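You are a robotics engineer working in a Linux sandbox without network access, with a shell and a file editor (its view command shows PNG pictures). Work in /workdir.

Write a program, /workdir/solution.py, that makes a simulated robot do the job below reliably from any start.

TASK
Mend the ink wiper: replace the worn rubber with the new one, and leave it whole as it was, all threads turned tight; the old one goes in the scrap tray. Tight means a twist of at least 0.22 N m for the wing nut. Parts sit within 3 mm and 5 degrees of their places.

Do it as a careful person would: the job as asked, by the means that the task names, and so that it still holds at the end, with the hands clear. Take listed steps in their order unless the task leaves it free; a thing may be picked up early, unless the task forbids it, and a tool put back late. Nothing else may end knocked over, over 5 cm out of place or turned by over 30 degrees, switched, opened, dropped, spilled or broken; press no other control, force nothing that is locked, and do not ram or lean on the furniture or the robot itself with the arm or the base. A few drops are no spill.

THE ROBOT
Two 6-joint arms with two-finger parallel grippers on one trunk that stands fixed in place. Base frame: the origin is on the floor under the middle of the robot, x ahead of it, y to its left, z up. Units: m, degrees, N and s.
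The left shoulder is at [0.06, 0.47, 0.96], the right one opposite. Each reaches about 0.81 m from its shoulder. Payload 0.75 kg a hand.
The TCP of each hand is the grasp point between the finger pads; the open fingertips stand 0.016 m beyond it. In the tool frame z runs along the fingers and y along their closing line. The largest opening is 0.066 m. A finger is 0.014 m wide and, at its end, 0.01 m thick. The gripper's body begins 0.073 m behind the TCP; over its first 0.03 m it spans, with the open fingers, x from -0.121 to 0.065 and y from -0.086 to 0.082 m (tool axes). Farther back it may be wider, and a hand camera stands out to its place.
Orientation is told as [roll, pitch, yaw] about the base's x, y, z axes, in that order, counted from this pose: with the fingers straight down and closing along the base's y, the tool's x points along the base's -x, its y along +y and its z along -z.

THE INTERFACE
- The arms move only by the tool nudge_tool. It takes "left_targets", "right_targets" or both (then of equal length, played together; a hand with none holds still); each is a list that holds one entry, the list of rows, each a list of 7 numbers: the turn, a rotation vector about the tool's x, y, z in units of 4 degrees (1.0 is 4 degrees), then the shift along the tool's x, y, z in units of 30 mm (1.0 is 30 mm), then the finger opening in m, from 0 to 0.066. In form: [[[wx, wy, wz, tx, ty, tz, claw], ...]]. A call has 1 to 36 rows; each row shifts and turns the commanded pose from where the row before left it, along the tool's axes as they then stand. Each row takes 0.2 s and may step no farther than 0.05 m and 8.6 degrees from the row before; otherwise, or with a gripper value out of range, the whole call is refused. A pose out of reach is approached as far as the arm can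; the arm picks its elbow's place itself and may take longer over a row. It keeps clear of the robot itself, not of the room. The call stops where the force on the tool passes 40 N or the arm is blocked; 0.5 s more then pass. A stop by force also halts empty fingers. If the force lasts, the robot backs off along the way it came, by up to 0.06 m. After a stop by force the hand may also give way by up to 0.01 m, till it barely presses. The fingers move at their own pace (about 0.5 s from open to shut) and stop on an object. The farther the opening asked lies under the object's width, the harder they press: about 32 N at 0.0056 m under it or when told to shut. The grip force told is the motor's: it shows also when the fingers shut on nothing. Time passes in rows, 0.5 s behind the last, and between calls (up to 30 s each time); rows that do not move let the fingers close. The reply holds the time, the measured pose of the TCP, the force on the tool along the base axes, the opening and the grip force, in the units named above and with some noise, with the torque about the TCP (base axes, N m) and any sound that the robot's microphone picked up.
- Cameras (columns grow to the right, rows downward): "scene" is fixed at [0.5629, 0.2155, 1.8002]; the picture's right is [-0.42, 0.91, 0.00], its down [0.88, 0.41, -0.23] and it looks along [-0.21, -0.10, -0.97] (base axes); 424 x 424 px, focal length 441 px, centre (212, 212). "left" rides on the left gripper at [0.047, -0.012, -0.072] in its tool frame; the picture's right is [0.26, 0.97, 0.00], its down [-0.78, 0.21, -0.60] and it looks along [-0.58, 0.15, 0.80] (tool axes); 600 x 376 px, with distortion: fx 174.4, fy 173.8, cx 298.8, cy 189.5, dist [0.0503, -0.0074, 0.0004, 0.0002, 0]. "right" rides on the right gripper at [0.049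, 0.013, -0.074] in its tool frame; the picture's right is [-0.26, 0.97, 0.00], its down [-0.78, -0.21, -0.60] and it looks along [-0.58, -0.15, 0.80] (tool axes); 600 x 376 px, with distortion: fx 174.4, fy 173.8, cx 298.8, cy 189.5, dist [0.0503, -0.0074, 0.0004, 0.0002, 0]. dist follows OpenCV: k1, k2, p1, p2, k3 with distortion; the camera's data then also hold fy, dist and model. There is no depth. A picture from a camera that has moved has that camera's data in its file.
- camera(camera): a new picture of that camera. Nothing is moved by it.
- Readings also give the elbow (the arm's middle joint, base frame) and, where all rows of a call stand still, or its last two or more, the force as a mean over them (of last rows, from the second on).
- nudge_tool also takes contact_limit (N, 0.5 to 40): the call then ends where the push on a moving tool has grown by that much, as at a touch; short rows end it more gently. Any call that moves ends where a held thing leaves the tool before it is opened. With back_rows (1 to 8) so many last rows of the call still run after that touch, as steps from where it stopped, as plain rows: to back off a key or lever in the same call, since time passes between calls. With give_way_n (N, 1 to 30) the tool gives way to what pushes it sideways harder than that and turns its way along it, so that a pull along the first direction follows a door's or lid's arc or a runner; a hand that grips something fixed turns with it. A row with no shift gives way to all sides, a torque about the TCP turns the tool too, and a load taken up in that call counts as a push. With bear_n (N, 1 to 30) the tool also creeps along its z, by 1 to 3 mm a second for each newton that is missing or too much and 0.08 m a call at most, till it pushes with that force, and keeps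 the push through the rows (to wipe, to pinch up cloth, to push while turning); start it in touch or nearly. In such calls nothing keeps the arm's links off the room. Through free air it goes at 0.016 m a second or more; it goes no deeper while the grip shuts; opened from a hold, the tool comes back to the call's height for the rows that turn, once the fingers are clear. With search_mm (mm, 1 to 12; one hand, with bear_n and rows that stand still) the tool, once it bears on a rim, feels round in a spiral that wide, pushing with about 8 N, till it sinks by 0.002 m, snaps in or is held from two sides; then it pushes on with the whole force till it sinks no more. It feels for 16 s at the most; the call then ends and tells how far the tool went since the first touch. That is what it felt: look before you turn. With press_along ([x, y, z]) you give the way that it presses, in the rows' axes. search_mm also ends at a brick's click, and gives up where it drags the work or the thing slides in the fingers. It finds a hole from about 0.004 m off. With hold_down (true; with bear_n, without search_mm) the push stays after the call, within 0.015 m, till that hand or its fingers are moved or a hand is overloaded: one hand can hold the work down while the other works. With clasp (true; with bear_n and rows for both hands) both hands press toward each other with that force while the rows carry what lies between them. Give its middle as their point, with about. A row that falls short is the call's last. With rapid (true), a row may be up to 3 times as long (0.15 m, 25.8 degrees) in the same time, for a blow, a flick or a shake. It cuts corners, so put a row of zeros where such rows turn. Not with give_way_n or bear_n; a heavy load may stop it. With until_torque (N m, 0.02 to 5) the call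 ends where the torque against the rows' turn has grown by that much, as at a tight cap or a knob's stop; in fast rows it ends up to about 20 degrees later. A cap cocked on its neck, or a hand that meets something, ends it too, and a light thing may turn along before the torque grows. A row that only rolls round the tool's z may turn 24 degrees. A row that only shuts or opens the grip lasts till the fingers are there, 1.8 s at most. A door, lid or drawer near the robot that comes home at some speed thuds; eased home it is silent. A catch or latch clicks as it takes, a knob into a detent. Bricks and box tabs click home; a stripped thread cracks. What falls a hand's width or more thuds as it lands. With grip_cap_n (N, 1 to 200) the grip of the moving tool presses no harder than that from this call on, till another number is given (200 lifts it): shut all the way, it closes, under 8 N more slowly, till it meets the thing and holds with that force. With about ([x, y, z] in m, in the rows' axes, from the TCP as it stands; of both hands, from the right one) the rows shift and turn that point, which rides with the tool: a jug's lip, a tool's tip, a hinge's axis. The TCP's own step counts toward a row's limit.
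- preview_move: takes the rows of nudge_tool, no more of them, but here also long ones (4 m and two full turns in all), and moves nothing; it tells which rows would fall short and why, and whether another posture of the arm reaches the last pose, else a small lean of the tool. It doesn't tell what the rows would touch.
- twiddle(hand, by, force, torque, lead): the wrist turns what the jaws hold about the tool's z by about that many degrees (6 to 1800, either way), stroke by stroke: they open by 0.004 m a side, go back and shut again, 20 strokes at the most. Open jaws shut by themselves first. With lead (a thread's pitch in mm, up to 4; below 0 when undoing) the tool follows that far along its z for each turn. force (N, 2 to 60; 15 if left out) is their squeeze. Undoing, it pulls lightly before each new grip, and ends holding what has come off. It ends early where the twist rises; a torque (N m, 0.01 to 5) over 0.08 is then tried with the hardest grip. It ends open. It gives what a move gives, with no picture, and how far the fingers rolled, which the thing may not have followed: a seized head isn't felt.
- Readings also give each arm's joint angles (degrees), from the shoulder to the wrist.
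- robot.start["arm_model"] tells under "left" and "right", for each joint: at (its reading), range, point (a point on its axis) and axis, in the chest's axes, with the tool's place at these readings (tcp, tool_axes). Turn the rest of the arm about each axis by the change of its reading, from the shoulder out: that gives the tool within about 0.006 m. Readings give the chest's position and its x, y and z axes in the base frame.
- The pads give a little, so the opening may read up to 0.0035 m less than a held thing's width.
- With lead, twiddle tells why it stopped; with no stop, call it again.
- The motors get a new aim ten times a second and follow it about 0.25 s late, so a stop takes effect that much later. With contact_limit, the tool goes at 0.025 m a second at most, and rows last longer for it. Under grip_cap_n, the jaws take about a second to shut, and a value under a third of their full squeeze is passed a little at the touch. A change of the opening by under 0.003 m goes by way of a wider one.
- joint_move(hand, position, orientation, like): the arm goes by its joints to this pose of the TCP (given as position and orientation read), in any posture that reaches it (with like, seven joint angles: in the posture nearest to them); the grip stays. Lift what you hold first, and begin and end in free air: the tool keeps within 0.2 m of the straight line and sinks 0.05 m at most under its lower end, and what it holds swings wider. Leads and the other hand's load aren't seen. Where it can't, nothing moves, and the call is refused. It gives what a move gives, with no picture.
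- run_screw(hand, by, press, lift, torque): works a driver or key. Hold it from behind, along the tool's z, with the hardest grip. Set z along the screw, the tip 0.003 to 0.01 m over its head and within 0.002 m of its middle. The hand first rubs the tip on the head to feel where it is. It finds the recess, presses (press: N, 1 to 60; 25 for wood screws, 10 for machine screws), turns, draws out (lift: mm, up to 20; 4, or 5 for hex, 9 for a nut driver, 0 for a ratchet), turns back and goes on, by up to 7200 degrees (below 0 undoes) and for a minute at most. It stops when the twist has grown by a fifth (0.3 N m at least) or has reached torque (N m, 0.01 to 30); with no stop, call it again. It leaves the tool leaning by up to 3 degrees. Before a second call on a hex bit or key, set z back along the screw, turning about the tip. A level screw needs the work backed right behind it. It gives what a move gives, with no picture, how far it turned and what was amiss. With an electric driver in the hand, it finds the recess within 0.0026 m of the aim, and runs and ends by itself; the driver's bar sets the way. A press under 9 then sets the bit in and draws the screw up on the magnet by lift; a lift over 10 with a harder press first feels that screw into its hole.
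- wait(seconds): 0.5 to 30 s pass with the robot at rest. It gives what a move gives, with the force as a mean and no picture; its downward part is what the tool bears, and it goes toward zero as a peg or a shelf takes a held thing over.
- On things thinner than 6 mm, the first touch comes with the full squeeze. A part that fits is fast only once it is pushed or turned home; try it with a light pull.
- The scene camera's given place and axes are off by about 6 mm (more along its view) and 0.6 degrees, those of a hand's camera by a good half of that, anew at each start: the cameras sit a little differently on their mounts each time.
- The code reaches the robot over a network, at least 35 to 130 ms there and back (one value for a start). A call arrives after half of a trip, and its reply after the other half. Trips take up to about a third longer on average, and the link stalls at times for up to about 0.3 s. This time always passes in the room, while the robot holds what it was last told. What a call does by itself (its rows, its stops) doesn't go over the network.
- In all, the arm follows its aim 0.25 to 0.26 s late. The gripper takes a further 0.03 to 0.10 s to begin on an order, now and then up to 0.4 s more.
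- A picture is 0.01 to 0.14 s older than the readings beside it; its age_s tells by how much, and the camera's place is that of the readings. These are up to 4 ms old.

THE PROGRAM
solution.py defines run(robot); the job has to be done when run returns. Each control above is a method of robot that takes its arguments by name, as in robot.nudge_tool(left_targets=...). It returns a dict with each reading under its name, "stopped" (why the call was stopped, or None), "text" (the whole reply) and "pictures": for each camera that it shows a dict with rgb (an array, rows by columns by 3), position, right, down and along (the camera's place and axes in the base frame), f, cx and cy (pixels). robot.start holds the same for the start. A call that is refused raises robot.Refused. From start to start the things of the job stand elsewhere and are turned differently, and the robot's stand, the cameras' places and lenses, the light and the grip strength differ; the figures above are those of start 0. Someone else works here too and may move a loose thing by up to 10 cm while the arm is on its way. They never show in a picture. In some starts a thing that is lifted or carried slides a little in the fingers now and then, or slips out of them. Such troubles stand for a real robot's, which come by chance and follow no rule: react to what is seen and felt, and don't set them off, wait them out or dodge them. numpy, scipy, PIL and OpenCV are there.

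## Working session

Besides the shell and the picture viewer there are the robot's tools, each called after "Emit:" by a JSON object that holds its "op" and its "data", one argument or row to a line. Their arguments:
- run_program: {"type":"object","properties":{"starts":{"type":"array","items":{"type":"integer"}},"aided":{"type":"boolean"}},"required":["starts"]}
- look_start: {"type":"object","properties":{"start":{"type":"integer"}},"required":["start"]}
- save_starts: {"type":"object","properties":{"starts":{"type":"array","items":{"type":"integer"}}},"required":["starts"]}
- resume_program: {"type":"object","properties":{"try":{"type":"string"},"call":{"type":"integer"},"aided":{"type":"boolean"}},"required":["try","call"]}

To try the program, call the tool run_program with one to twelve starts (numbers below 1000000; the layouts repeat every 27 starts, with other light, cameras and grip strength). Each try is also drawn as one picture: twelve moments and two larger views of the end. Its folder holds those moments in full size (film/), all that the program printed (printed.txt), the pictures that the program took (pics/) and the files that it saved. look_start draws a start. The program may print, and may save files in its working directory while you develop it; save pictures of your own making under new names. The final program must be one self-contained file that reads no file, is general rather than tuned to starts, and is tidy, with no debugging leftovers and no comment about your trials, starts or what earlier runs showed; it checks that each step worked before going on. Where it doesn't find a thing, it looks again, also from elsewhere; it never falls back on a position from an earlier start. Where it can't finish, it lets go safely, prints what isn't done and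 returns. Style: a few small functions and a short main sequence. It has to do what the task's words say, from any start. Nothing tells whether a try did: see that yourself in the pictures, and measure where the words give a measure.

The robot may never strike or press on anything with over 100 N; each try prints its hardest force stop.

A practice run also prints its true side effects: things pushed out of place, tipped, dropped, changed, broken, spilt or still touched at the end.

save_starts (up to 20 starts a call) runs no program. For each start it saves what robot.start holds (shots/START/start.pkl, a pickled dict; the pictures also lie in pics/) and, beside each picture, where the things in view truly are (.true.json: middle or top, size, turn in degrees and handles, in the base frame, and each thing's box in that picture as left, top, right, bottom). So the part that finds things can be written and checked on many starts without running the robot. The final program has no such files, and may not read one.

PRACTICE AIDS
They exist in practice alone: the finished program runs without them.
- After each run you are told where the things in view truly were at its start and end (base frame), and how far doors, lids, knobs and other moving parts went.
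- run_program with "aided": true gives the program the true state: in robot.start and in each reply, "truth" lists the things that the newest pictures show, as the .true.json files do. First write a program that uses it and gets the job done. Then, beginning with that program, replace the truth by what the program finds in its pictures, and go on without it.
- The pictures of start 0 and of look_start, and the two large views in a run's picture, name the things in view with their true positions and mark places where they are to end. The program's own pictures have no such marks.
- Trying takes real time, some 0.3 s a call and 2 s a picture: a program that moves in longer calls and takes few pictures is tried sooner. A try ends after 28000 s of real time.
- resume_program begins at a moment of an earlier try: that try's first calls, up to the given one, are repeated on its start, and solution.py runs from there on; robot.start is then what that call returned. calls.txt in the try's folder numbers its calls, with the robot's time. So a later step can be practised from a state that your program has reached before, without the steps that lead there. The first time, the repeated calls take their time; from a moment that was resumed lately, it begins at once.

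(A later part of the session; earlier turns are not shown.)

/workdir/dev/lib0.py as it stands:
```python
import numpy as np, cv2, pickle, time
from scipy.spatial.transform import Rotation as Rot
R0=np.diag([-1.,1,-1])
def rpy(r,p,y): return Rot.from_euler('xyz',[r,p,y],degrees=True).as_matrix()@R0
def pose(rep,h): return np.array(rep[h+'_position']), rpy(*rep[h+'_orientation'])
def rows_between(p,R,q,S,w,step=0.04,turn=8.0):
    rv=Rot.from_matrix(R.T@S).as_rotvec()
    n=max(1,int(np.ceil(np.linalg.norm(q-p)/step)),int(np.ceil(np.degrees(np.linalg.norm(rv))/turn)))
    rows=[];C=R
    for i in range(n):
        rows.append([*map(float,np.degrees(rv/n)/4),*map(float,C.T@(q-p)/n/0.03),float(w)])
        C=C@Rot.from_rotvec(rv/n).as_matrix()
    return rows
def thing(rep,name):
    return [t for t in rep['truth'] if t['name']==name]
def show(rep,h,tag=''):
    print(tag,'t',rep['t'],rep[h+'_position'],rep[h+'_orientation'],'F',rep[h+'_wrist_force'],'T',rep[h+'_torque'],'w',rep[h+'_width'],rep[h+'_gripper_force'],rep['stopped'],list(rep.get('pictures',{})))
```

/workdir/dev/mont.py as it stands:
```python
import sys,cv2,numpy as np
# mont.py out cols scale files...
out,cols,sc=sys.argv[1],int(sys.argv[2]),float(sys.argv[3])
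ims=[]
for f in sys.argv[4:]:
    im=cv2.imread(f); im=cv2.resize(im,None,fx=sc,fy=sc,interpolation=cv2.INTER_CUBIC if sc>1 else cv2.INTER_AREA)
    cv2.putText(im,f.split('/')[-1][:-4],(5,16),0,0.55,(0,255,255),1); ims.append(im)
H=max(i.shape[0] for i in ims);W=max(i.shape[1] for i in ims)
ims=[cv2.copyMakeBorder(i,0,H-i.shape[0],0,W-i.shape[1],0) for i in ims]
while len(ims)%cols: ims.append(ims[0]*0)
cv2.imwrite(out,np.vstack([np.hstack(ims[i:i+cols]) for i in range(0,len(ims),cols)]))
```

```bash
cd /workdir; cat > dev/kin.py <<'EOF'
import numpy as np
from scipy.spatial.transform import Rotation as Rot
from scipy.optimize import least_squares
R0=np.diag([-1.,1,-1])
def rpy(r,p,y): return Rot.from_euler('xyz',[r,p,y],degrees=True).as_matrix()@R0
class Kin:
    def __init__(s,m):
        k=[0,1,3,4,5,6]
        s.at=np.array(m['at'])[k]; s.pt=np.array(m['point'])[k]+[0,0,.96]; s.ax=np.array(m['axis'])[k]; s.ax/=np.linalg.norm(s.ax,axis=1)[:,None]
        s.tcp=np.array(m['tcp'])+[0,0,.96]; s.R=Rot.from_matrix(np.array(m['tool_axes']).T).as_matrix()
    def fk(s,q):
        R=np.eye(3);t=np.zeros(3);A=[];P=[]
        for i in range(6):
            A.append(R@s.ax[i]);P.append(R@s.pt[i]+t)
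            r=Rot.from_rotvec(s.ax[i]*np.radians(q[i]-s.at[i])).as_matrix()
            t=t+R@(s.pt[i]-r@s.pt[i]);R=R@r
        p=R@s.tcp+t
        J=np.array([np.r_[np.cross(a,p-o),a] for a,o in zip(A,P)]).T
        return p,R@s.R,J
    def ik(s,p,R,q):
        q=np.array(q,float)
        for i in range(30):
            a,B,J=s.fk(q); e=np.r_[p-a,Rot.from_matrix(R@B.T).as_rotvec()]
            q+=np.degrees(np.linalg.solve(J.T@J+1e-7*np.eye(6),J.T@e))
            if abs(e).max()<1e-7:break
        return q
EOF
cat > dev/an1.py <<'EOF'
import pickle,sys; from kin import *
np.set_printoptions(suppress=True,linewidth=200,precision=2)
am,log=pickle.load(open('../runs/005_start0/log.pkl','rb'))
K=Kin(am['left'])
import matplotlib
EOF
python3 -c "import matplotlib" ; cd dev; cat > an1.py <<'EOF'
import pickle,sys; from kin import *
np.set_printoptions(suppress=True,linewidth=200,precision=2)
am,log=pickle.load(open('../runs/005_start0/log.pkl','rb'))
K=Kin(am['left'])
q0=None
for cmd,r in log[:50]+log[-16:]:
    qm=np.array(r['left_joint angles'])[[0,1,3,4,5,6]]
    qf=K.ik(np.array(r['left_position']),rpy(*r['left_orientation']),qm)
    qc=K.ik(cmd,rpy(0,0,0),qm)
    if q0 is None: q0=qc; print(q0,qf-qm)
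    J=K.fk(qf)[2]; tau=J.T@np.r_[r['left_wrist_force'],r['left_torque']]
    f=lambda v:' '.join('%5.2f'%x for x in v)
    print('%3.0f %3.0f %3.0f'%tuple((cmd-log[0][0])*1000),'| c',f((qc-q0)[[0,1,2,4]]),'| e',f((qf-qc)[[0,1,2,3,4,5]]),'| tau',f(tau[[0,1,2,4]]))
EOF
python3 an1.py
```

```text
[36.33 20.77 99.15  0.03 60.12 36.27] [ 0.02  0.04 -0.04  0.01 -0.01 -0.04]
  0   0   0 | c  0.00  0.00  0.00  0.00 | e  0.08  0.27 -0.19 -0.03  0.56  0.29 | tau -0.09 -0.66 -0.52  0.04
  0   0   2 | c  0.00 -0.19 -0.14  0.32 | e  0.06  0.50 -0.02 -0.03  0.16  0.28 | tau  0.48 -1.05 -1.05 -0.23
  0   0   4 | c  0.00 -0.37 -0.28  0.65 | e  0.07  0.67  0.17 -0.05 -0.06  0.29 | tau  0.06  0.06 -0.05 -0.20
  0   0   6 | c  0.00 -0.55 -0.42  0.98 | e  0.05  0.82  0.39  0.04  0.01  0.12 | tau -0.02  0.34  0.58  0.12
  0   0   8 | c  0.00 -0.73 -0.57  1.30 | e  0.07  1.04  0.46 -0.01 -0.00  0.17 | tau -0.15  0.62  0.86  0.19
  0   0  10 | c  0.00 -0.91 -0.72  1.63 | e  0.06  1.21  0.63 -0.06 -0.06  0.17 | tau -0.13  1.12  1.00  0.08
  0   0  12 | c  0.00 -1.09 -0.87  1.96 | e  0.07  1.37  0.65 -0.01 -0.03  0.16 | tau -0.20  1.61  1.51  0.19
  0   0  10 | c  0.00 -0.91 -0.72  1.63 | e  0.07  1.20  0.45 -0.01  0.35  0.16 | tau -0.14  0.03 -0.46 -0.18
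  0   0   8 | c  0.00 -0.73 -0.57  1.30 | e  0.06  1.04  0.25  0.03  0.43  0.13 | tau -0.34  0.90  0.49  0.09
  0   0   6 | c  0.00 -0.55 -0.42  0.98 | e  0.07  0.85  0.13 -0.08  0.44  0.20 | tau  0.18 -0.36 -0.53 -0.08
  0   0   4 | c  0.00 -0.37 -0.28  0.65 | e  0.04  0.67 -0.03 -0.03  0.49  0.15 | tau -0.20 -0.58 -0.22  0.24
  0   0   2 | c  0.00 -0.19 -0.14  0.32 | e  0.08  0.48 -0.09 -0.05  0.39  0.20 | tau  0.25 -0.84 -0.88 -0.11
  0   0   0 | c -0.00 -0.00  0.00 -0.00 | e  0.08  0.29  0.07 -0.03  0.29  0.19 | tau -0.31 -1.05 -0.99 -0.07
  0   0  -2 | c -0.00  0.19  0.14 -0.32 | e  0.08  0.23 -0.03 -0.03  0.45  0.20 | tau  0.05 -1.21 -0.88  0.06
  0   0  -4 | c -0.00  0.38  0.27 -0.65 | e  0.08  0.29 -0.07 -0.03  0.42  0.19 | tau  0.04 -0.80 -0.74 -0.03
  0   0  -6 | c -0.00  0.57  0.40 -0.97 | e  0.08  0.26 -0.02 -0.03  0.40  0.20 | tau -0.13 -1.04 -1.04 -0.14
  0   0  -8 | c -0.00  0.76  0.53 -1.29 | e  0.08  0.37 -0.18 -0.05  0.59  0.20 | tau -0.05 -0.80 -0.64  0.02
  0   0 -10 | c -0.00  0.96  0.65 -1.61 | e  0.08  0.30 -0.07 -0.03  0.41  0.19 | tau  0.53 -1.12 -0.88  0.01
  0   0 -12 | c -0.00  1.15  0.78 -1.93 | e  0.06  0.21  0.01 -0.00  0.28  0.16 | tau -0.05 -0.53 -0.32  0.16
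  0   0 -10 | c -0.00  0.96  0.65 -1.61 | e  0.09  0.44  0.10 -0.10  0.01  0.24 | tau  0.12 -0.49 -0.23 -0.03
  0   0  -8 | c -0.00  0.76  0.53 -1.29 | e  0.06  0.62  0.28 -0.05 -0.12  0.18 | tau -0.12  0.20  0.02 -0.23
  0   0  -6 | c -0.00  0.57  0.40 -0.97 | e  0.07  0.79  0.48 -0.03 -0.13  0.18 | tau  0.25  0.41  0.63  0.10
  0   0  -4 | c -0.00  0.38  0.27 -0.65 | e  0.03  1.05  0.45 -0.01 -0.00  0.12 | tau  0.29  0.47  0.22 -0.20
  0   0  -2 | c -0.00  0.19  0.14 -0.32 | e  0.08  1.20  0.59 -0.06 -0.01  0.20 | tau -0.12  1.06  0.55 -0.21
  0   0   0 | c -0.00 -0.00  0.00 -0.00 | e  0.09  1.37  0.71 -0.08 -0.17  0.22 | tau -0.07  1.20  0.81 -0.09
  2   0   0 | c -0.16  0.26 -0.43  0.16 | e  0.21  1.11  0.89 -0.06 -0.22  0.23 | tau -0.15  0.89  1.16  0.27
  4   0   0 | c -0.32  0.53 -0.86  0.33 | e  0.24  0.79  0.91 -0.02 -0.20  0.24 | tau  0.30  0.31  0.86  0.31
  6   0   0 | c -0.48  0.79 -1.29  0.50 | e  0.23  0.55  0.72 -0.07  0.01  0.26 | tau  0.19  0.67  1.71  0.76
  8   0   0 | c -0.63  1.06 -1.72  0.67 | e  0.20  0.38  0.54 -0.02  0.07  0.20 | tau  0.11  0.48  2.04  1.08
 10   0   0 | c -0.79  1.32 -2.16  0.84 | e  0.24  0.20  0.74 -0.02  0.07  0.25 | tau -0.16  0.31  1.88  1.03
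 12   0   0 | c -0.94  1.59 -2.60  1.01 | e  0.18  0.24  0.77 -0.03 -0.01  0.18 | tau  0.08 -0.01  1.83  1.11
 10   0   0 | c -0.79  1.32 -2.16  0.84 | e  0.02  0.54  0.26 -0.03  0.20  0.03 | tau  0.03  0.06  0.77  0.43
  8   0   0 | c -0.63  1.06 -1.72  0.67 | e -0.12  0.85 -0.16 -0.05  0.45 -0.10 | tau -0.04 -0.73 -1.16 -0.33
  6   0   0 | c -0.48  0.79 -1.29  0.50 | e -0.21  1.08 -0.33 -0.01  0.61 -0.21 | tau  0.10  0.00 -0.95 -0.53
  4   0   0 | c -0.32  0.53 -0.86  0.33 | e -0.11  1.29 -0.16 -0.06  0.51 -0.09 | tau  0.09  0.10 -1.33 -0.79
  2   0   0 | c -0.16  0.26 -0.43  0.16 | e -0.25  1.56 -0.37  0.01  0.54 -0.26 | tau -0.15  0.01 -1.43 -0.85
  0   0   0 | c  0.00 -0.00  0.00 -0.00 | e -0.09  1.79 -0.21 -0.03  0.42 -0.10 | tau -0.33  0.16 -2.00 -1.28
 -2   0   0 | c  0.16 -0.26  0.42 -0.16 | e -0.20  1.96 -0.27 -0.04  0.45 -0.10 | tau -0.33  0.00 -2.30 -1.41
 -4   0   0 | c  0.32 -0.52  0.84 -0.32 | e -0.08  1.89 -0.23 -0.10  0.40  0.05 | tau  0.33  0.23 -2.03 -1.34
 -6   0   0 | c  0.49 -0.78  1.26 -0.48 | e -0.28  1.86 -0.26 -0.01  0.40 -0.19 | tau -0.03  0.27 -2.05 -1.36
 -8   0   0 | c  0.65 -1.04  1.68 -0.64 | e -0.19  1.76 -0.06 -0.09  0.36 -0.06 | tau  0.15  0.01 -2.10 -1.28
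-10   0   0 | c  0.82 -1.30  2.09 -0.80 | e -0.19  1.95 -0.26 -0.02  0.44 -0.11 | tau -0.52 -0.06 -2.09 -1.25
-12   0   0 | c  0.99 -1.55  2.50 -0.95 | e -0.21  1.87 -0.18 -0.01  0.45 -0.13 | tau -0.03  0.09 -2.20 -1.37
-10   0   0 | c  0.82 -1.30  2.09 -0.80 | e -0.02  1.57  0.30 -0.08  0.19  0.11 | tau -0.44  0.56 -0.51 -0.48
 -8   0   0 | c  0.65 -1.04  1.68 -0.64 | e  0.14  1.32  0.64 -0.08  0.10  0.27 | tau -0.29  1.26  1.63  0.51
 -6   0   0 | c  0.49 -0.78  1.26 -0.48 | e  0.11  1.00  0.86 -0.04 -0.08  0.22 | tau  0.31  1.14  1.48  0.38
 -4   0   0 | c  0.32 -0.52  0.84 -0.32 | e  0.09  0.77  0.84 -0.00 -0.11  0.19 | tau -0.56  0.79  1.63  0.62
 -2   0   0 | c  0.16 -0.26  0.42 -0.16 | e  0.25  0.45  0.95 -0.02 -0.26  0.35 | tau  0.38  0.87  1.88  0.77
  0   0   0 | c  0.00 -0.00  0.00 -0.00 | e  0.33  0.25  0.89 -0.07 -0.22  0.46 | tau -0.27  0.30  1.96  1.04
  0   2   0 | c -0.22 -0.19  0.31 -0.12 | e  0.25  0.48  0.41 -0.08  0.02  0.29 | tau  0.41  0.69  2.44  1.25
  0   0 -20 | c -0.00  1.96  1.25 -3.21 | e  0.13  0.24 -0.31 -0.03  0.71  0.14 | tau -0.23 -1.09 -1.19 -0.26
  0   0   0 | c -0.00  0.00 -0.00  0.00 | e  0.12  1.91  0.57 -0.09 -0.07  0.24 | tau  0.07  1.48  0.61 -0.32
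  0   0 -20 | c -0.00  1.96  1.25 -3.21 | e  0.10  0.29 -0.31 -0.03  0.66  0.12 | tau  0.09 -1.18 -1.11 -0.14
  0   0   0 | c -0.00  0.00 -0.00  0.00 | e  0.12  1.81  0.61 -0.09 -0.00  0.24 | tau  0.08  1.52  0.61 -0.33
 20   0   0 | c -1.55  2.67 -4.38  1.71 | e  0.02  0.22  0.75 -0.04  0.03  0.23 | tau  0.16  0.51  1.99  1.05
  0   0   0 | c  0.00 -0.00  0.00 -0.00 | e -0.10  1.75 -0.16 -0.06  0.55 -0.19 | tau  0.16 -0.24 -2.27 -1.30
  0  20   0 | c -2.25 -1.86  3.00 -1.14 | e  0.07  1.74 -0.23 -0.04  0.56  0.28 | tau  0.17  0.00 -2.14 -1.27
  0   0   0 | c -0.00 -0.00  0.00 -0.00 | e -0.03  0.20  0.71 -0.08  0.00 -0.20 | tau -0.25  0.37  1.83  0.96
  0   0 -20 | c -0.00  1.96  1.25 -3.21 | e -0.02  0.39 -0.25 -0.03  0.50 -0.00 | tau -0.12 -0.91 -0.55  0.16
  0   0   0 | c -0.00  0.00 -0.00  0.00 | e -0.01  1.76  0.74 -0.10 -0.08  0.02 | tau  0.19  1.14  0.35 -0.38
  0   0 -20 | c -0.00  1.96  1.25 -3.21 | e -0.01  0.23 -0.18 -0.03  0.59  0.01 | tau -0.18 -1.12 -0.68  0.12
  0   0   0 | c -0.00  0.00 -0.00  0.00 | e -0.01  1.75  0.78 -0.10 -0.11  0.02 | tau -0.15  1.32  0.27 -0.51
 20   0   0 | c -1.55  2.67 -4.38  1.71 | e  0.18  0.32  0.74 -0.04 -0.06  0.19 | tau -0.14  0.48  1.76  0.94
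  0   0   0 | c -0.00 -0.00  0.00 -0.00 | e  0.00  1.90 -0.13 -0.05  0.37  0.01 | tau -0.09  0.06 -2.08 -1.29
  0  20   0 | c -2.25 -1.86  3.00 -1.14 | e  0.12  1.84 -0.20 -0.04  0.44  0.12 | tau  0.11  0.24 -1.93 -1.25
  0   0   0 | c -0.00 -0.00  0.00 -0.00 | e -0.16  0.24  0.85 -0.08 -0.17 -0.12 | tau -0.20  0.42  1.80  0.91Traceback (most recent call last):
  File "<string>", line 1, in <module>
    import matplotlib
ModuleNotFoundError: No module named 'matplotlib'
```

```bash
cd /workdir; cat > dev/crop.py <<'EOF'
import sys,cv2,numpy as np
# crop.py out scale file x0 y0 x1 y1 [file x0 ...]
out,sc=sys.argv[1],float(sys.argv[2]); a=sys.argv[3:]; ims=[]
while a:
    f=a[0]; x0,y0,x1,y1=map(int,a[1:5]); a=a[5:]
    im=cv2.resize(cv2.imread(f)[y0:y1,x0:x1],None,fx=sc,fy=sc,interpolation=cv2.INTER_CUBIC)
    for x in range((x0+19)//20*20,x1,20): cv2.putText(im,str(x),(int((x-x0+.5)*sc),12),0,0.4,(0,255,255),1); cv2.line(im,(int((x-x0+.5)*sc),0),(int((x-x0+.5)*sc),6),(0,255,255))
    for y in range((y0+19)//20*20,y1,20): cv2.putText(im,str(y),(8,int((y-y0+.5)*sc)),0,0.4,(0,255,255),1); cv2.line(im,(0,int((y-y0+.5)*sc)),(6,int((y-y0+.5)*sc)),(0,255,255))
    ims.append(im)
H=max(i.shape[0] for i in ims)
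cv2.imwrite(out,np.hstack([cv2.copyMakeBorder(i,0,H-i.shape[0],0,4,0) for i in ims]))
EOF
P=runs/003_start0/pics; python3 dev/crop.py dev/a.png 5 $P/013_left.png 225 70 405 275;  python3 dev/crop.py dev/b.png 4 $P/010_left.png 30 0 380 220
```

```text
(no output)
```

View /workdir/dev/a.png

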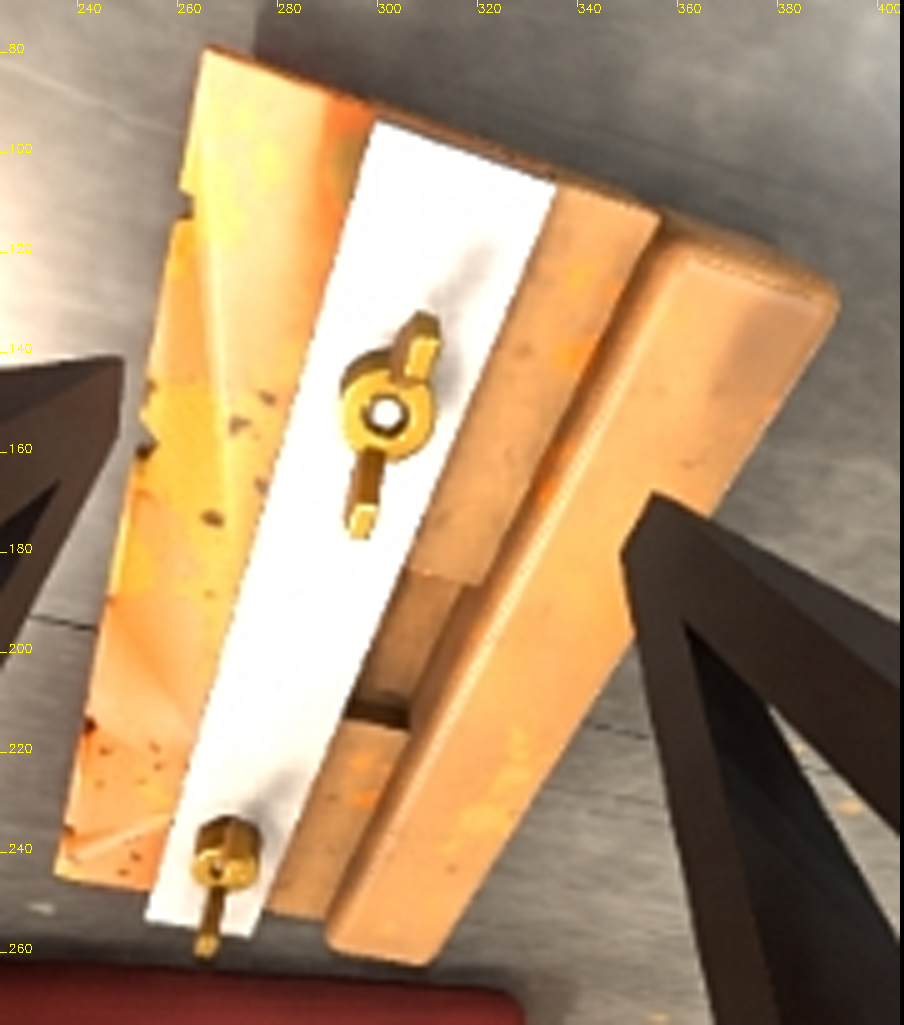

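View /workdir/dev/b.png

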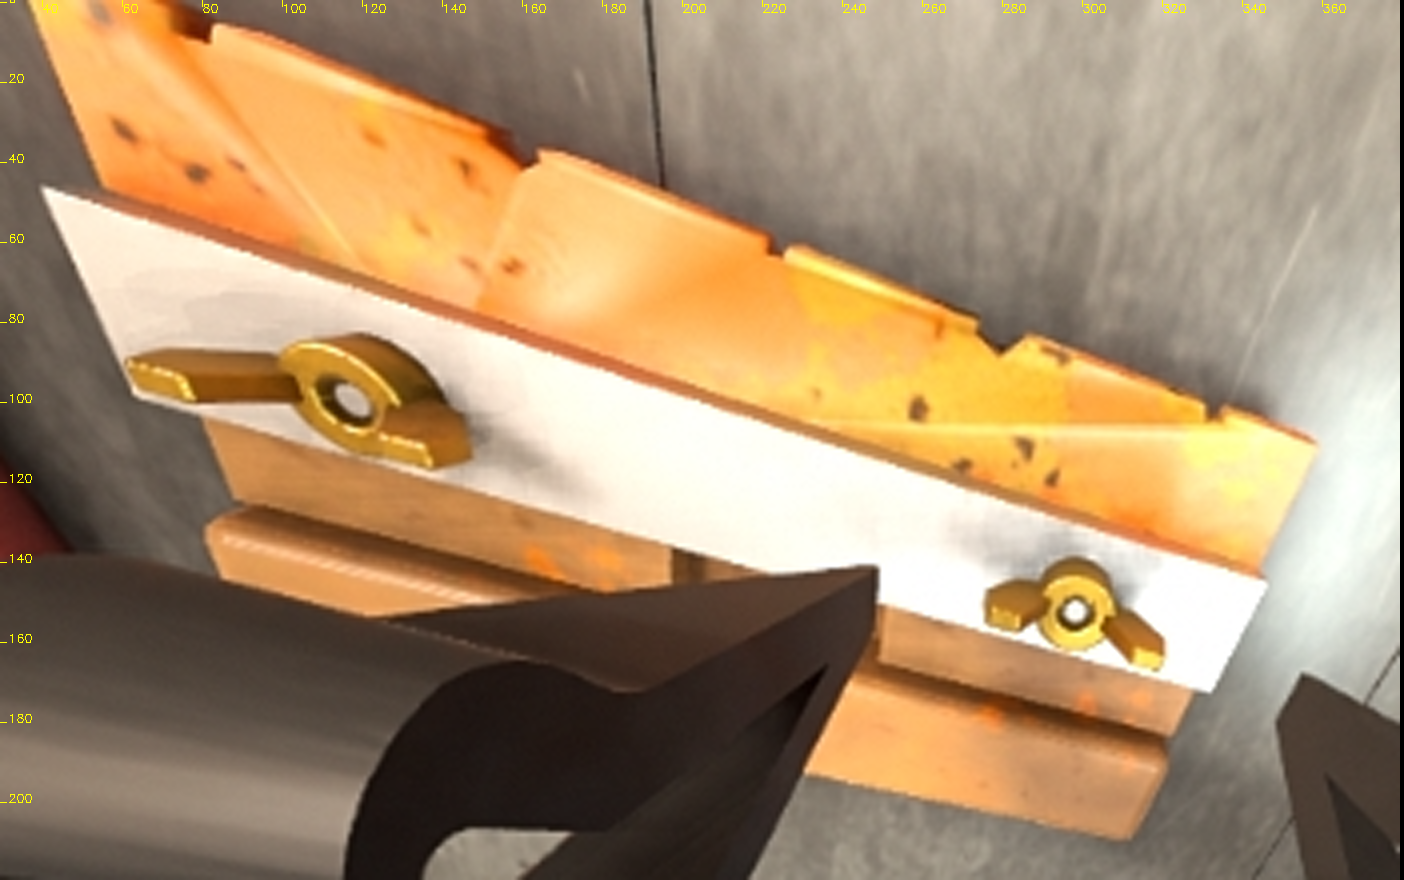

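```bash
cd /workdir; cat > dev/e4.py <<'EOF'
def run(robot):
    rep=robot.start
    b=thing(rep,'clamp bar')[0]; c=np.array(b['centre']); yaw=b['yaw']+90
    h='left'
    log=[]
    def go(q,S,w=0.066):
        nonlocal rep
        p,R=pose(rep,h)
        rows=rows_between(p,R,np.array(q),S,w)
        rep=robot.nudge_tool(**{h+'_targets':[rows]})
        show(rep,h,str(np.round(q,4)))
    def pic(c=h):
        r=robot.camera(camera=c); log.append((rep,r)); return r
    p,R=pose(rep,'right')
    rep=robot.nudge_tool(right_targets=[rows_between(p,R,np.array([0.3,-0.35,1.05]),R,0.066)])
    for w in (0.066,0.05,0.035,0.02,0.008,0.0):
        go(c+[0,0,0.14],rpy(0,0,yaw),w); 
        rep=robot.wait(seconds=0.5); pic()
    for d,o in [([0,0.0,0.07],(0,0,0)),([0.03,0.0,0.07],(0,20,0)),([0.03,0.055,0.05],(0,25,0)),([0,0.055,0.045],(0,0,-45)),([0,0.055,0.045],(0,0,-90)),([0,0.12,0.05],(25,0,-90)),([0,0.14,0.02],(0,-20,-90)),([0,0.14,0.02],(0,-35,-90)),([0,0.1,0.09],(0,0,-90)),([0.0,0.03,0.07],(0,0,-135)),([0.04,0.0,0.07],(0,0,-170)),([0.0,0.0,0.09],(0,0,-60)),([0.0,0.0,0.07],(0,0,60)),([0,-0.04,0.06],(0,0,90)),([-0.05,0.0,0.07],(0,0,0)),([-0.06,0.06,0.02],(0,-15,0))]:
        go(c+d,rpy(o[0],o[1],o[2]+yaw)); pic()
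    pickle.dump(log,open('log.pkl','wb'))
EOF
cat dev/lib0.py dev/e4.py > solution.py
```

```text
(no output)
```

Emit:
{"op": "run_program", "data": {
  "starts": [10],
  "aided": true
}}

```text
start 10: the program ran to its end; ended at 48 s after 51 calls; force stops 0; side effects: none; picture: runs/006_start10/film.png
truly, at the start (base frame, m): wiper handle middle [0.404, 0.165, 0.767], turned -93.0 degrees; new rubber middle [0.384, 0.393, 0.768], turned 83.0 degrees; clamp bar middle [0.381, 0.166, 0.772], turned -93.0 degrees; wing nut middle [0.383, 0.221, 0.785], turned -93.0 degrees; wing nut middle [0.378, 0.111, 0.785], turned -93.0 degrees; worn rubber middle [0.369, 0.167, 0.764], turned -93.0 degrees; tray top [0.465, -0.055, 0.754], turned -84.0 degrees; spares board middle [0.452, 0.407, 0.759], turned -78.0 degrees; scrap tray middle [0.465, -0.055, 0.765], turned -84.0 degrees; cloth scrap middle [0.576, 0.558, 0.751]; flowered cloth middle [0.693, 0.461, 0.753]; foam offcut middle [0.685, 0.394, 0.752]
truly, at the end (base frame, m): wiper handle middle [0.404, 0.165, 0.767], turned -93.0 degrees; new rubber middle [0.384, 0.393, 0.768], turned 83.0 degrees; clamp bar middle [0.381, 0.166, 0.772], turned -93.0 degrees; wing nut middle [0.383, 0.221, 0.785], turned -93.0 degrees; wing nut middle [0.378, 0.111, 0.785], turned -93.0 degrees; worn rubber middle [0.369, 0.167, 0.764], turned -93.0 degrees; tray top [0.465, -0.055, 0.754], turned -84.0 degrees; spares board middle [0.452, 0.407, 0.759], turned -78.0 degrees; scrap tray middle [0.465, -0.055, 0.765], turned -84.0 degrees; cardboard sheet middle [0.425, -0.44, 0.752], turned -90.0 degrees; masking tape wad middle [0.482, -0.415, 0.758], turned -115.0 degrees; bottle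 cap middle [0.604, -0.453, 0.89], turned -162.0 degrees; rubber band middle [0.509, -0.281, 0.751], turned -90.0 degrees; rubber band middle [0.53, -0.355, 0.754], turned -90.0 degrees; rubber band middle [0.532, -0.351, 0.752], turned -90.0 degrees; rubber band middle [0.539, -0.35, 0.755], turned -90.0 degrees
0.381 0.166 0.912] t 11.1 [0.3815, 0.1646, 0.912] [-0.3, -0.1, -2.7] F [2.2, -2.0, 1.0] T [0.12, 0.07, -0.01] w 0.0198 0.1 None []
[0.381 0.166 0.912] t 13.7 [0.3814, 0.166, 0.9113] [0.0, -0.1, -3.4] F [1.6, -1.4, 1.1] T [-0.14, -0.06, 0.07] w 0.0081 0.1 None []
[0.381 0.166 0.912] t 15.9 [0.3809, 0.166, 0.9111] [0.0, 0.0, -3.2] F [2.8, -3.3, 0.0] T [0.01, -0.12, -0.04] w 0.0 26.2 None []
[0.381 0.166 0.842] t 18.1 [0.3813, 0.1649, 0.8482] [-0.2, 0.0, -3.0] F [0.1, -0.3, 2.8] T [0.09, 0.02, -0.03] w 0.066 0.1 None []
[0.411 0.166 0.842] t 19.4 [0.4085, 0.1687, 0.8372] [0.2, 19.8, -2.5] F [-5.1, 3.6, 0.6] T [-0.01, -0.11, -0.02] w 0.066 0.1 None []
[0.411 0.221 0.822] t 20.7 [0.4144, 0.2197, 0.8226] [0.0, 25.0, -2.8] F [0.4, 0.4, 0.9] T [-0.04, -0.16, 0.03] w 0.066 0.0 None []
[0.381 0.221 0.817] t 23.0 [0.3779, 0.2228, 0.81] [-0.7, 1.5, -47.9] F [5.7, -3.9, -3.6] T [0.07, 0.14, 0.04] w 0.066 0.0 None []
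[0.381 0.221 0.817] t 24.9 [0.3814, 0.2209, 0.8172] [0.2, -0.2, -92.9] F [3.7, -1.3, -3.1] T [-0.11, -0.07, 0.08] w 0.066 0.0 None []
[0.381 0.286 0.822] t 26.5 [0.381, 0.2834, 0.8244] [25.1, -0.3, -93.4] F [3.4, -3.2, -2.7] T [0.08, 0.03, 0.08] w 0.066 0.1 None []
[0.381 0.306 0.792] t 28.1 [0.381, 0.3057, 0.7969] [0.9, -20.1, -93.5] F [-4.2, 1.9, 1.9] T [0.06, -0.1, -0.02] w 0.066 0.1 None []
[0.381 0.306 0.792] t 29.3 [0.3859, 0.3063, 0.7944] [0.8, -35.0, -93.7] F [1.1, -0.1, 2.2] T [0.09, -0.08, 0.02] w 0.066 0.0 None []
[0.381 0.266 0.862] t 31.0 [0.3745, 0.2685, 0.8515] [-1.7, 0.1, -92.7] F [-0.1, 0.7, -2.7] T [-0.09, -0.03, 0.0] w 0.066 0.1 None []
[0.381 0.196 0.842] t 33.0 [0.3835, 0.1959, 0.8496] [0.7, 0.6, -137.3] F [-4.8, 4.3, 0.9] T [-0.1, -0.08, -0.01] w 0.066 0.0 None []
[0.421 0.166 0.842] t 34.7 [0.42, 0.1642, 0.8428] [0.1, 0.2, -173.9] F [-4.9, 3.9, 0.7] T [0.03, -0.09, -0.07] w 0.066 0.0 None []
[0.381 0.166 0.862] t 38.2 [0.3841, 0.1683, 0.8525] [-0.3, 1.2, -63.0] F [6.4, -4.7, -2.5] T [0.16, 0.08, -0.01] w 0.066 0.0 None []
[0.381 0.166 0.842] t 42.1 [0.381, 0.165, 0.8444] [-0.3, 0.1, 57.3] F [1.1, -1.4, -2.2] T [-0.11, -0.04, 0.02] w 0.066 0.1 None []
[0.381 0.126 0.832] t 43.8 [0.3811, 0.1267, 0.8392] [-0.5, 0.3, 87.1] F [-3.1, 3.6, 1.6] T [0.03, 0.09, 0.02] w 0.066 0.1 None []
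[0.331 0.166 0.842] t 46.9 [0.3318, 0.1667, 0.8349] [0.3, 0.3, -2.8] F [4.5, -4.3, -3.4] T [0.07, 0.11, 0.02] w 0.066 0.0 None []
[0.321 0.226 0.792] t 48.1 [0.3213, 0.2239, 0.7935] [0.0, -14.5, -2.7] F [3.1, -3.4, -3.8] T [0.01, 0.0, 0.01] w 0.066 0.0 None []
```

```bash
cd /workdir; P=$(ls -d runs/* | tail -1)/pics; python3 dev/mont.py dev/a.png 3 0.9 $(ls $P/*left.png | tail -15)
```

```text
(no output)
```

View /workdir/dev/a.png

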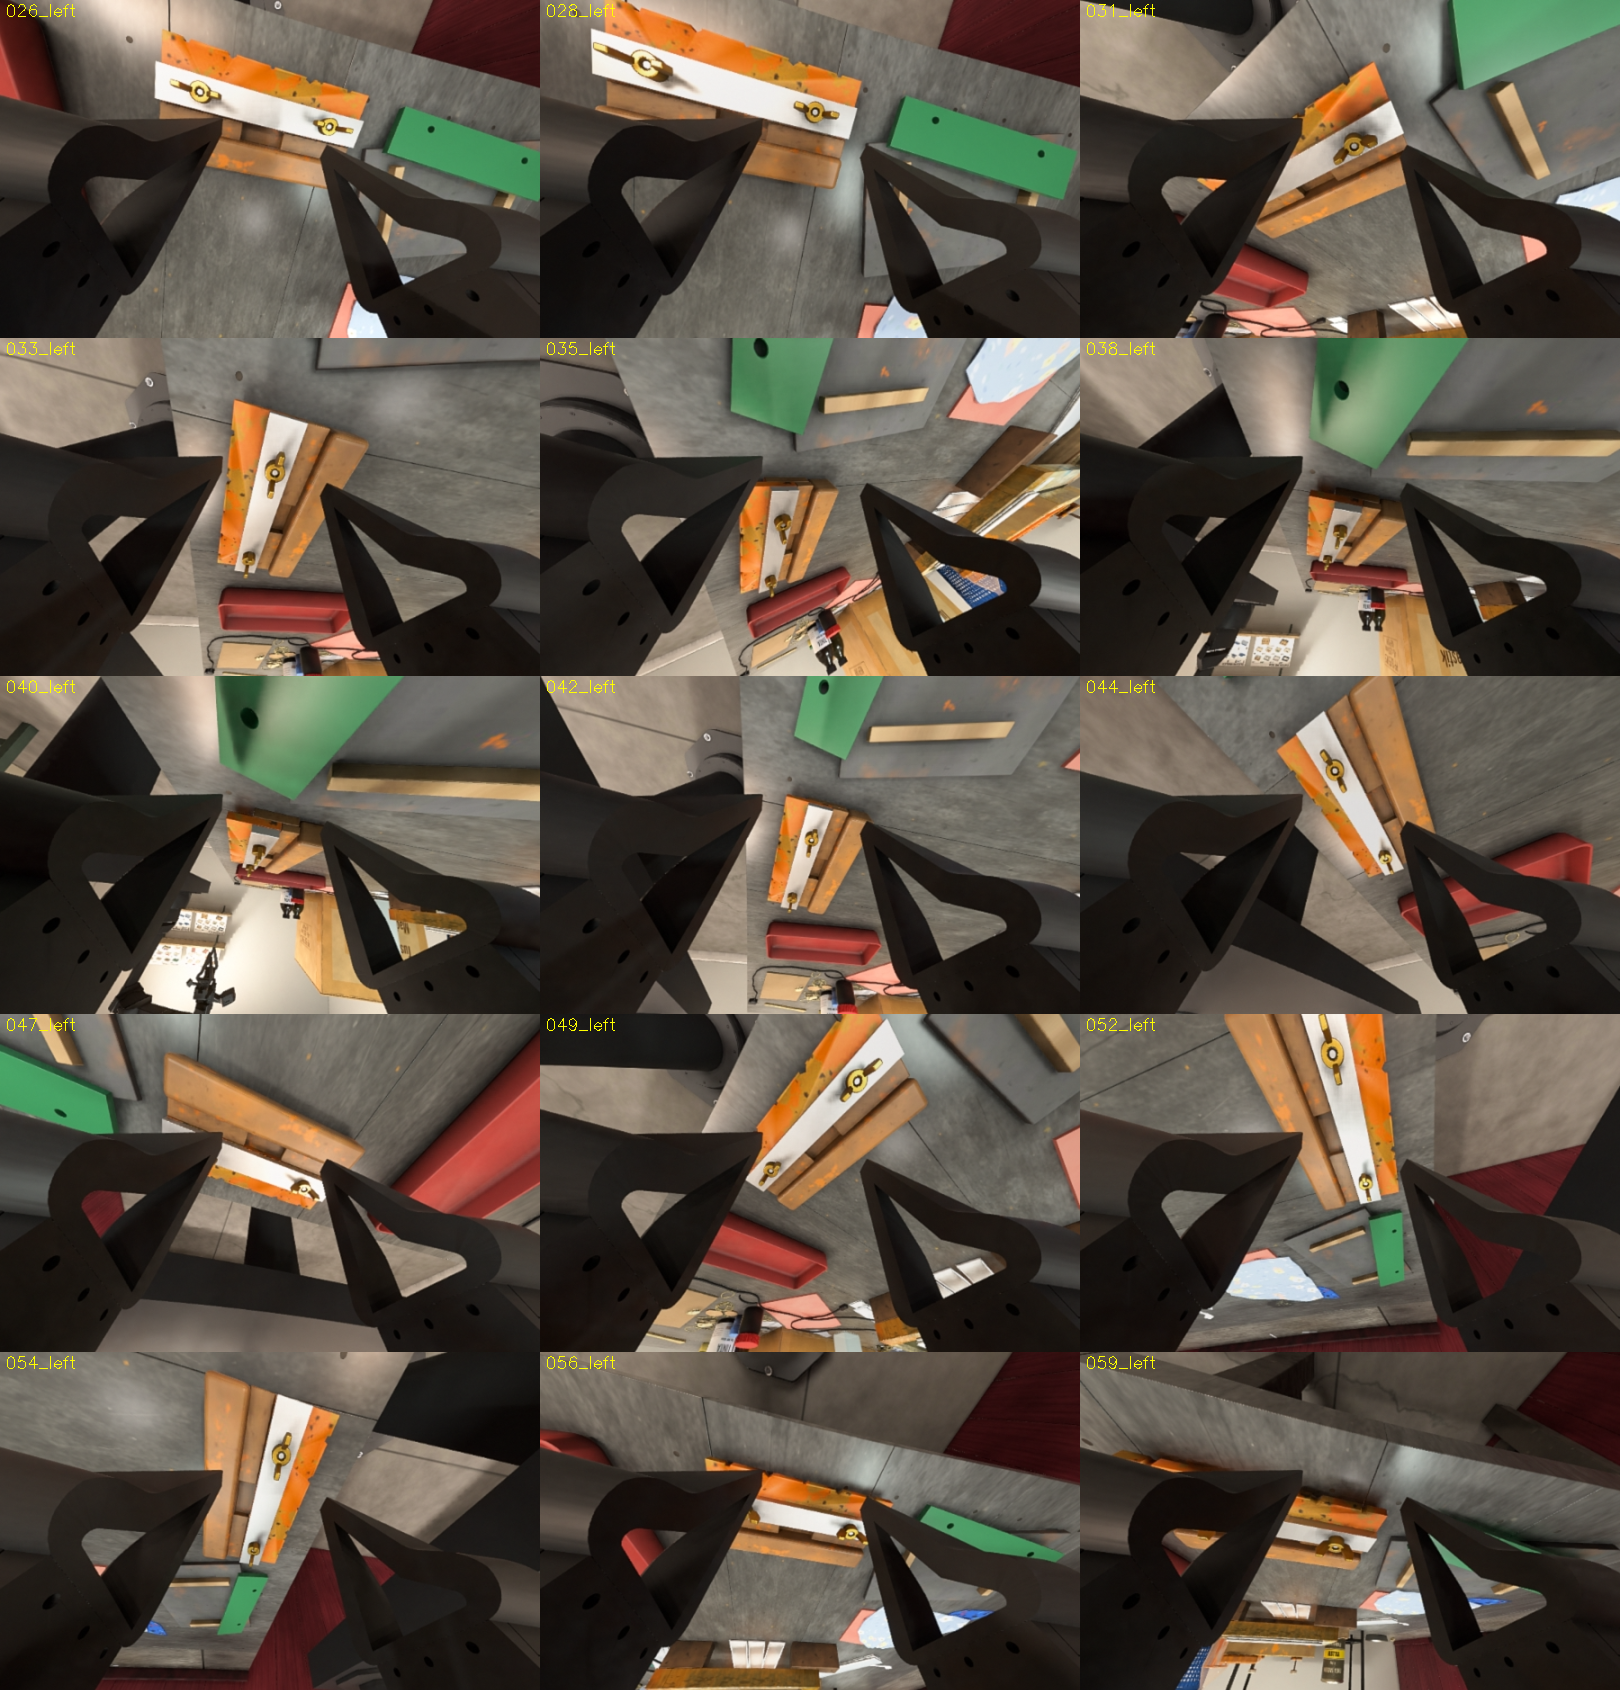

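```bash
cd /workdir/dev; cat > an2.py <<'EOF'
import pickle; from kin import *
import cv2
np.set_printoptions(suppress=True,linewidth=200,precision=3)
ims=[]
for s in range(27):
    d=pickle.load(open(f'../shots/{s}/start.pkl','rb'))
    o=f'{s:2d}'
    for h in ('left','right'):
        p=d['pictures'][h]; R=rpy(*d[h+'_orientation']); t=np.array(d[h+'_position'])
        o+=f" | {np.round(R.T@(p['position']-t)*1000,1)} {np.round(R.T@p['along'],2)} f{p['f']} {p['rgb'].shape[1]}"
        if s<12 and h=='left': ims.append(cv2.resize(p['rgb'][:,:,::-1],(450,282)))
    print(o, p['dist'][:2],p['cx'],p['cy'])
cv2.imwrite('a.png',np.vstack([np.hstack(ims[i:i+3]) for i in range(0,12,3)]))
EOF
python3 an2.py
```

```text
 0 | [ 46.3 -13.2 -71.3] [-0.58  0.15  0.8 ] f174.4 600 | [ 47.9  12.6 -74.3] [-0.58 -0.15  0.8 ] f174.4 600 [ 0.05  -0.007] 298.8 189.5
 1 | [ 48.7 -13.7 -73.5] [-0.58  0.15  0.8 ] f174.4 600 | [ 48.6  12.3 -74.6] [-0.58 -0.15  0.8 ] f174.4 600 [ 0.05  -0.007] 298.8 189.5
 2 | [ 48.4 -12.3 -73.5] [-0.58  0.15  0.8 ] f174.4 600 | [ 48.4  13.  -74.2] [-0.58 -0.15  0.8 ] f174.4 600 [ 0.05  -0.007] 298.8 189.5
 3 | [ 47.2 -11.4 -71.5] [-0.58  0.15  0.8 ] f174.4 600 | [ 48.7  13.2 -74.5] [-0.58 -0.15  0.8 ] f174.4 600 [ 0.05  -0.007] 298.8 189.5
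 4 | [ 48.  -12.5 -73.4] [-0.58  0.15  0.8 ] f174.4 600 | [ 48.7  13.2 -74.5] [-0.58 -0.15  0.8 ] f174.4 600 [ 0.05  -0.007] 298.8 189.5
 5 | [ 47.8 -12.7 -73.8] [-0.57  0.15  0.8 ] f174.4 600 | [ 48.   12.7 -74.7] [-0.57 -0.15  0.8 ] f174.4 600 [ 0.05  -0.007] 298.8 189.5
 6 | [ 48.6 -12.2 -73.5] [-0.58  0.15  0.8 ] f174.4 600 | [ 48.6  13.2 -74.4] [-0.58 -0.15  0.8 ] f174.4 600 [ 0.05  -0.007] 298.8 189.5
 7 | [ 48.1 -12.8 -73.8] [-0.58  0.15  0.8 ] f174.4 600 | [ 48.4  13.2 -74.5] [-0.58 -0.15  0.8 ] f174.4 600 [ 0.05  -0.007] 298.8 189.5
 8 | [ 49.1 -12.4 -73.5] [-0.58  0.15  0.8 ] f174.4 600 | [ 49.   13.3 -74.6] [-0.58 -0.16  0.8 ] f174.4 600 [ 0.05  -0.007] 298.8 189.5
 9 | [ 47.7 -12.9 -73.7] [-0.58  0.15  0.8 ] f174.4 600 | [ 48.7  13.3 -74.5] [-0.58 -0.15  0.8 ] f174.4 600 [ 0.05  -0.007] 298.8 189.5
10 | [ 48.6 -12.  -73.5] [-0.58  0.15  0.8 ] f174.4 600 | [ 48.8  13.1 -74.5] [-0.58 -0.15  0.8 ] f174.4 600 [ 0.05  -0.007] 298.8 189.5
11 | [ 49.6 -13.3 -73.4] [-0.58  0.15  0.8 ] f174.4 600 | [ 49.   12.8 -74.7] [-0.58 -0.15  0.8 ] f174.4 600 [ 0.05  -0.007] 298.8 189.5
12 | [ 49.  -13.7 -73.6] [-0.58  0.15  0.8 ] f174.4 600 | [ 48.3  12.3 -74.7] [-0.58 -0.15  0.8 ] f174.4 600 [ 0.05  -0.007] 298.8 189.5
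13 | [ 48.7 -12.3 -73.8] [-0.58  0.15  0.8 ] f174.4 600 | [ 48.4  13.  -74.9] [-0.58 -0.15  0.8 ] f174.4 600 [ 0.05  -0.007] 298.8 189.5
14 | [ 48.  -13.3 -73.7] [-0.58  0.15  0.8 ] f174.4 600 | [ 48.3  12.4 -74.6] [-0.58 -0.15  0.8 ] f174.4 600 [ 0.05  -0.007] 298.8 189.5
15 | [ 47.9 -12.3 -73.6] [-0.58  0.15  0.8 ] f174.4 600 | [ 48.5  13.2 -74.8] [-0.58 -0.15  0.8 ] f174.4 600 [ 0.05  -0.007] 298.8 189.5
16 | [ 48.  -13.5 -73.8] [-0.58  0.15  0.8 ] f174.4 600 | [ 48.5  12.5 -74.7] [-0.58 -0.15  0.8 ] f174.4 600 [ 0.05  -0.007] 298.8 189.5
17 | [ 49.1 -13.7 -73.4] [-0.58  0.15  0.8 ] f174.4 600 | [ 48.8  12.3 -74.6] [-0.58 -0.15  0.8 ] f174.4 600 [ 0.05  -0.007] 298.8 189.5
18 | [ 48.4 -13.4 -74. ] [-0.58  0.15  0.8 ] f174.4 600 | [ 48.2  12.8 -74.5] [-0.58 -0.15  0.8 ] f174.4 600 [ 0.05  -0.007] 298.8 189.5
19 | [ 48.1 -12.5 -73.6] [-0.58  0.15  0.8 ] f174.4 600 | [ 48.1  13.  -74.8] [-0.58 -0.15  0.8 ] f174.4 600 [ 0.05  -0.007] 298.8 189.5
20 | [ 47.9 -13.1 -73.6] [-0.58  0.15  0.8 ] f174.4 600 | [ 48.3  12.7 -74.8] [-0.58 -0.15  0.8 ] f174.4 600 [ 0.05  -0.007] 298.8 189.5
21 | [ 48.1 -13.  -73.3] [-0.58  0.15  0.8 ] f174.4 600 | [ 48.2  13.1 -74.7] [-0.58 -0.15  0.8 ] f174.4 600 [ 0.05  -0.007] 298.8 189.5
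22 | [ 49.2 -13.  -73.7] [-0.58  0.16  0.8 ] f174.4 600 | [ 49.2  12.6 -74.6] [-0.58 -0.15  0.8 ] f174.4 600 [ 0.05  -0.007] 298.8 189.5
23 | [ 47.6 -12.8 -73.7] [-0.58  0.15  0.8 ] f174.4 600 | [ 48.2  12.9 -74.6] [-0.58 -0.15  0.8 ] f174.4 600 [ 0.05  -0.007] 298.8 189.5
24 | [ 49.  -13.6 -73.5] [-0.58  0.15  0.8 ] f174.4 600 | [ 48.4  12.2 -74.5] [-0.58 -0.15  0.8 ] f174.4 600 [ 0.05  -0.007] 298.8 189.5
25 | [ 48.4 -12.4 -73.7] [-0.58  0.15  0.8 ] f174.4 600 | [ 48.4  12.9 -74.7] [-0.58 -0.15  0.8 ] f174.4 600 [ 0.05  -0.007] 298.8 189.5
26 | [ 48.  -13.1 -73.5] [-0.58  0.15  0.8 ] f174.4 600 | [ 48.4  12.9 -74.9] [-0.58 -0.15  0.8 ] f174.4 600 [ 0.05  -0.007] 298.8 189.5
```

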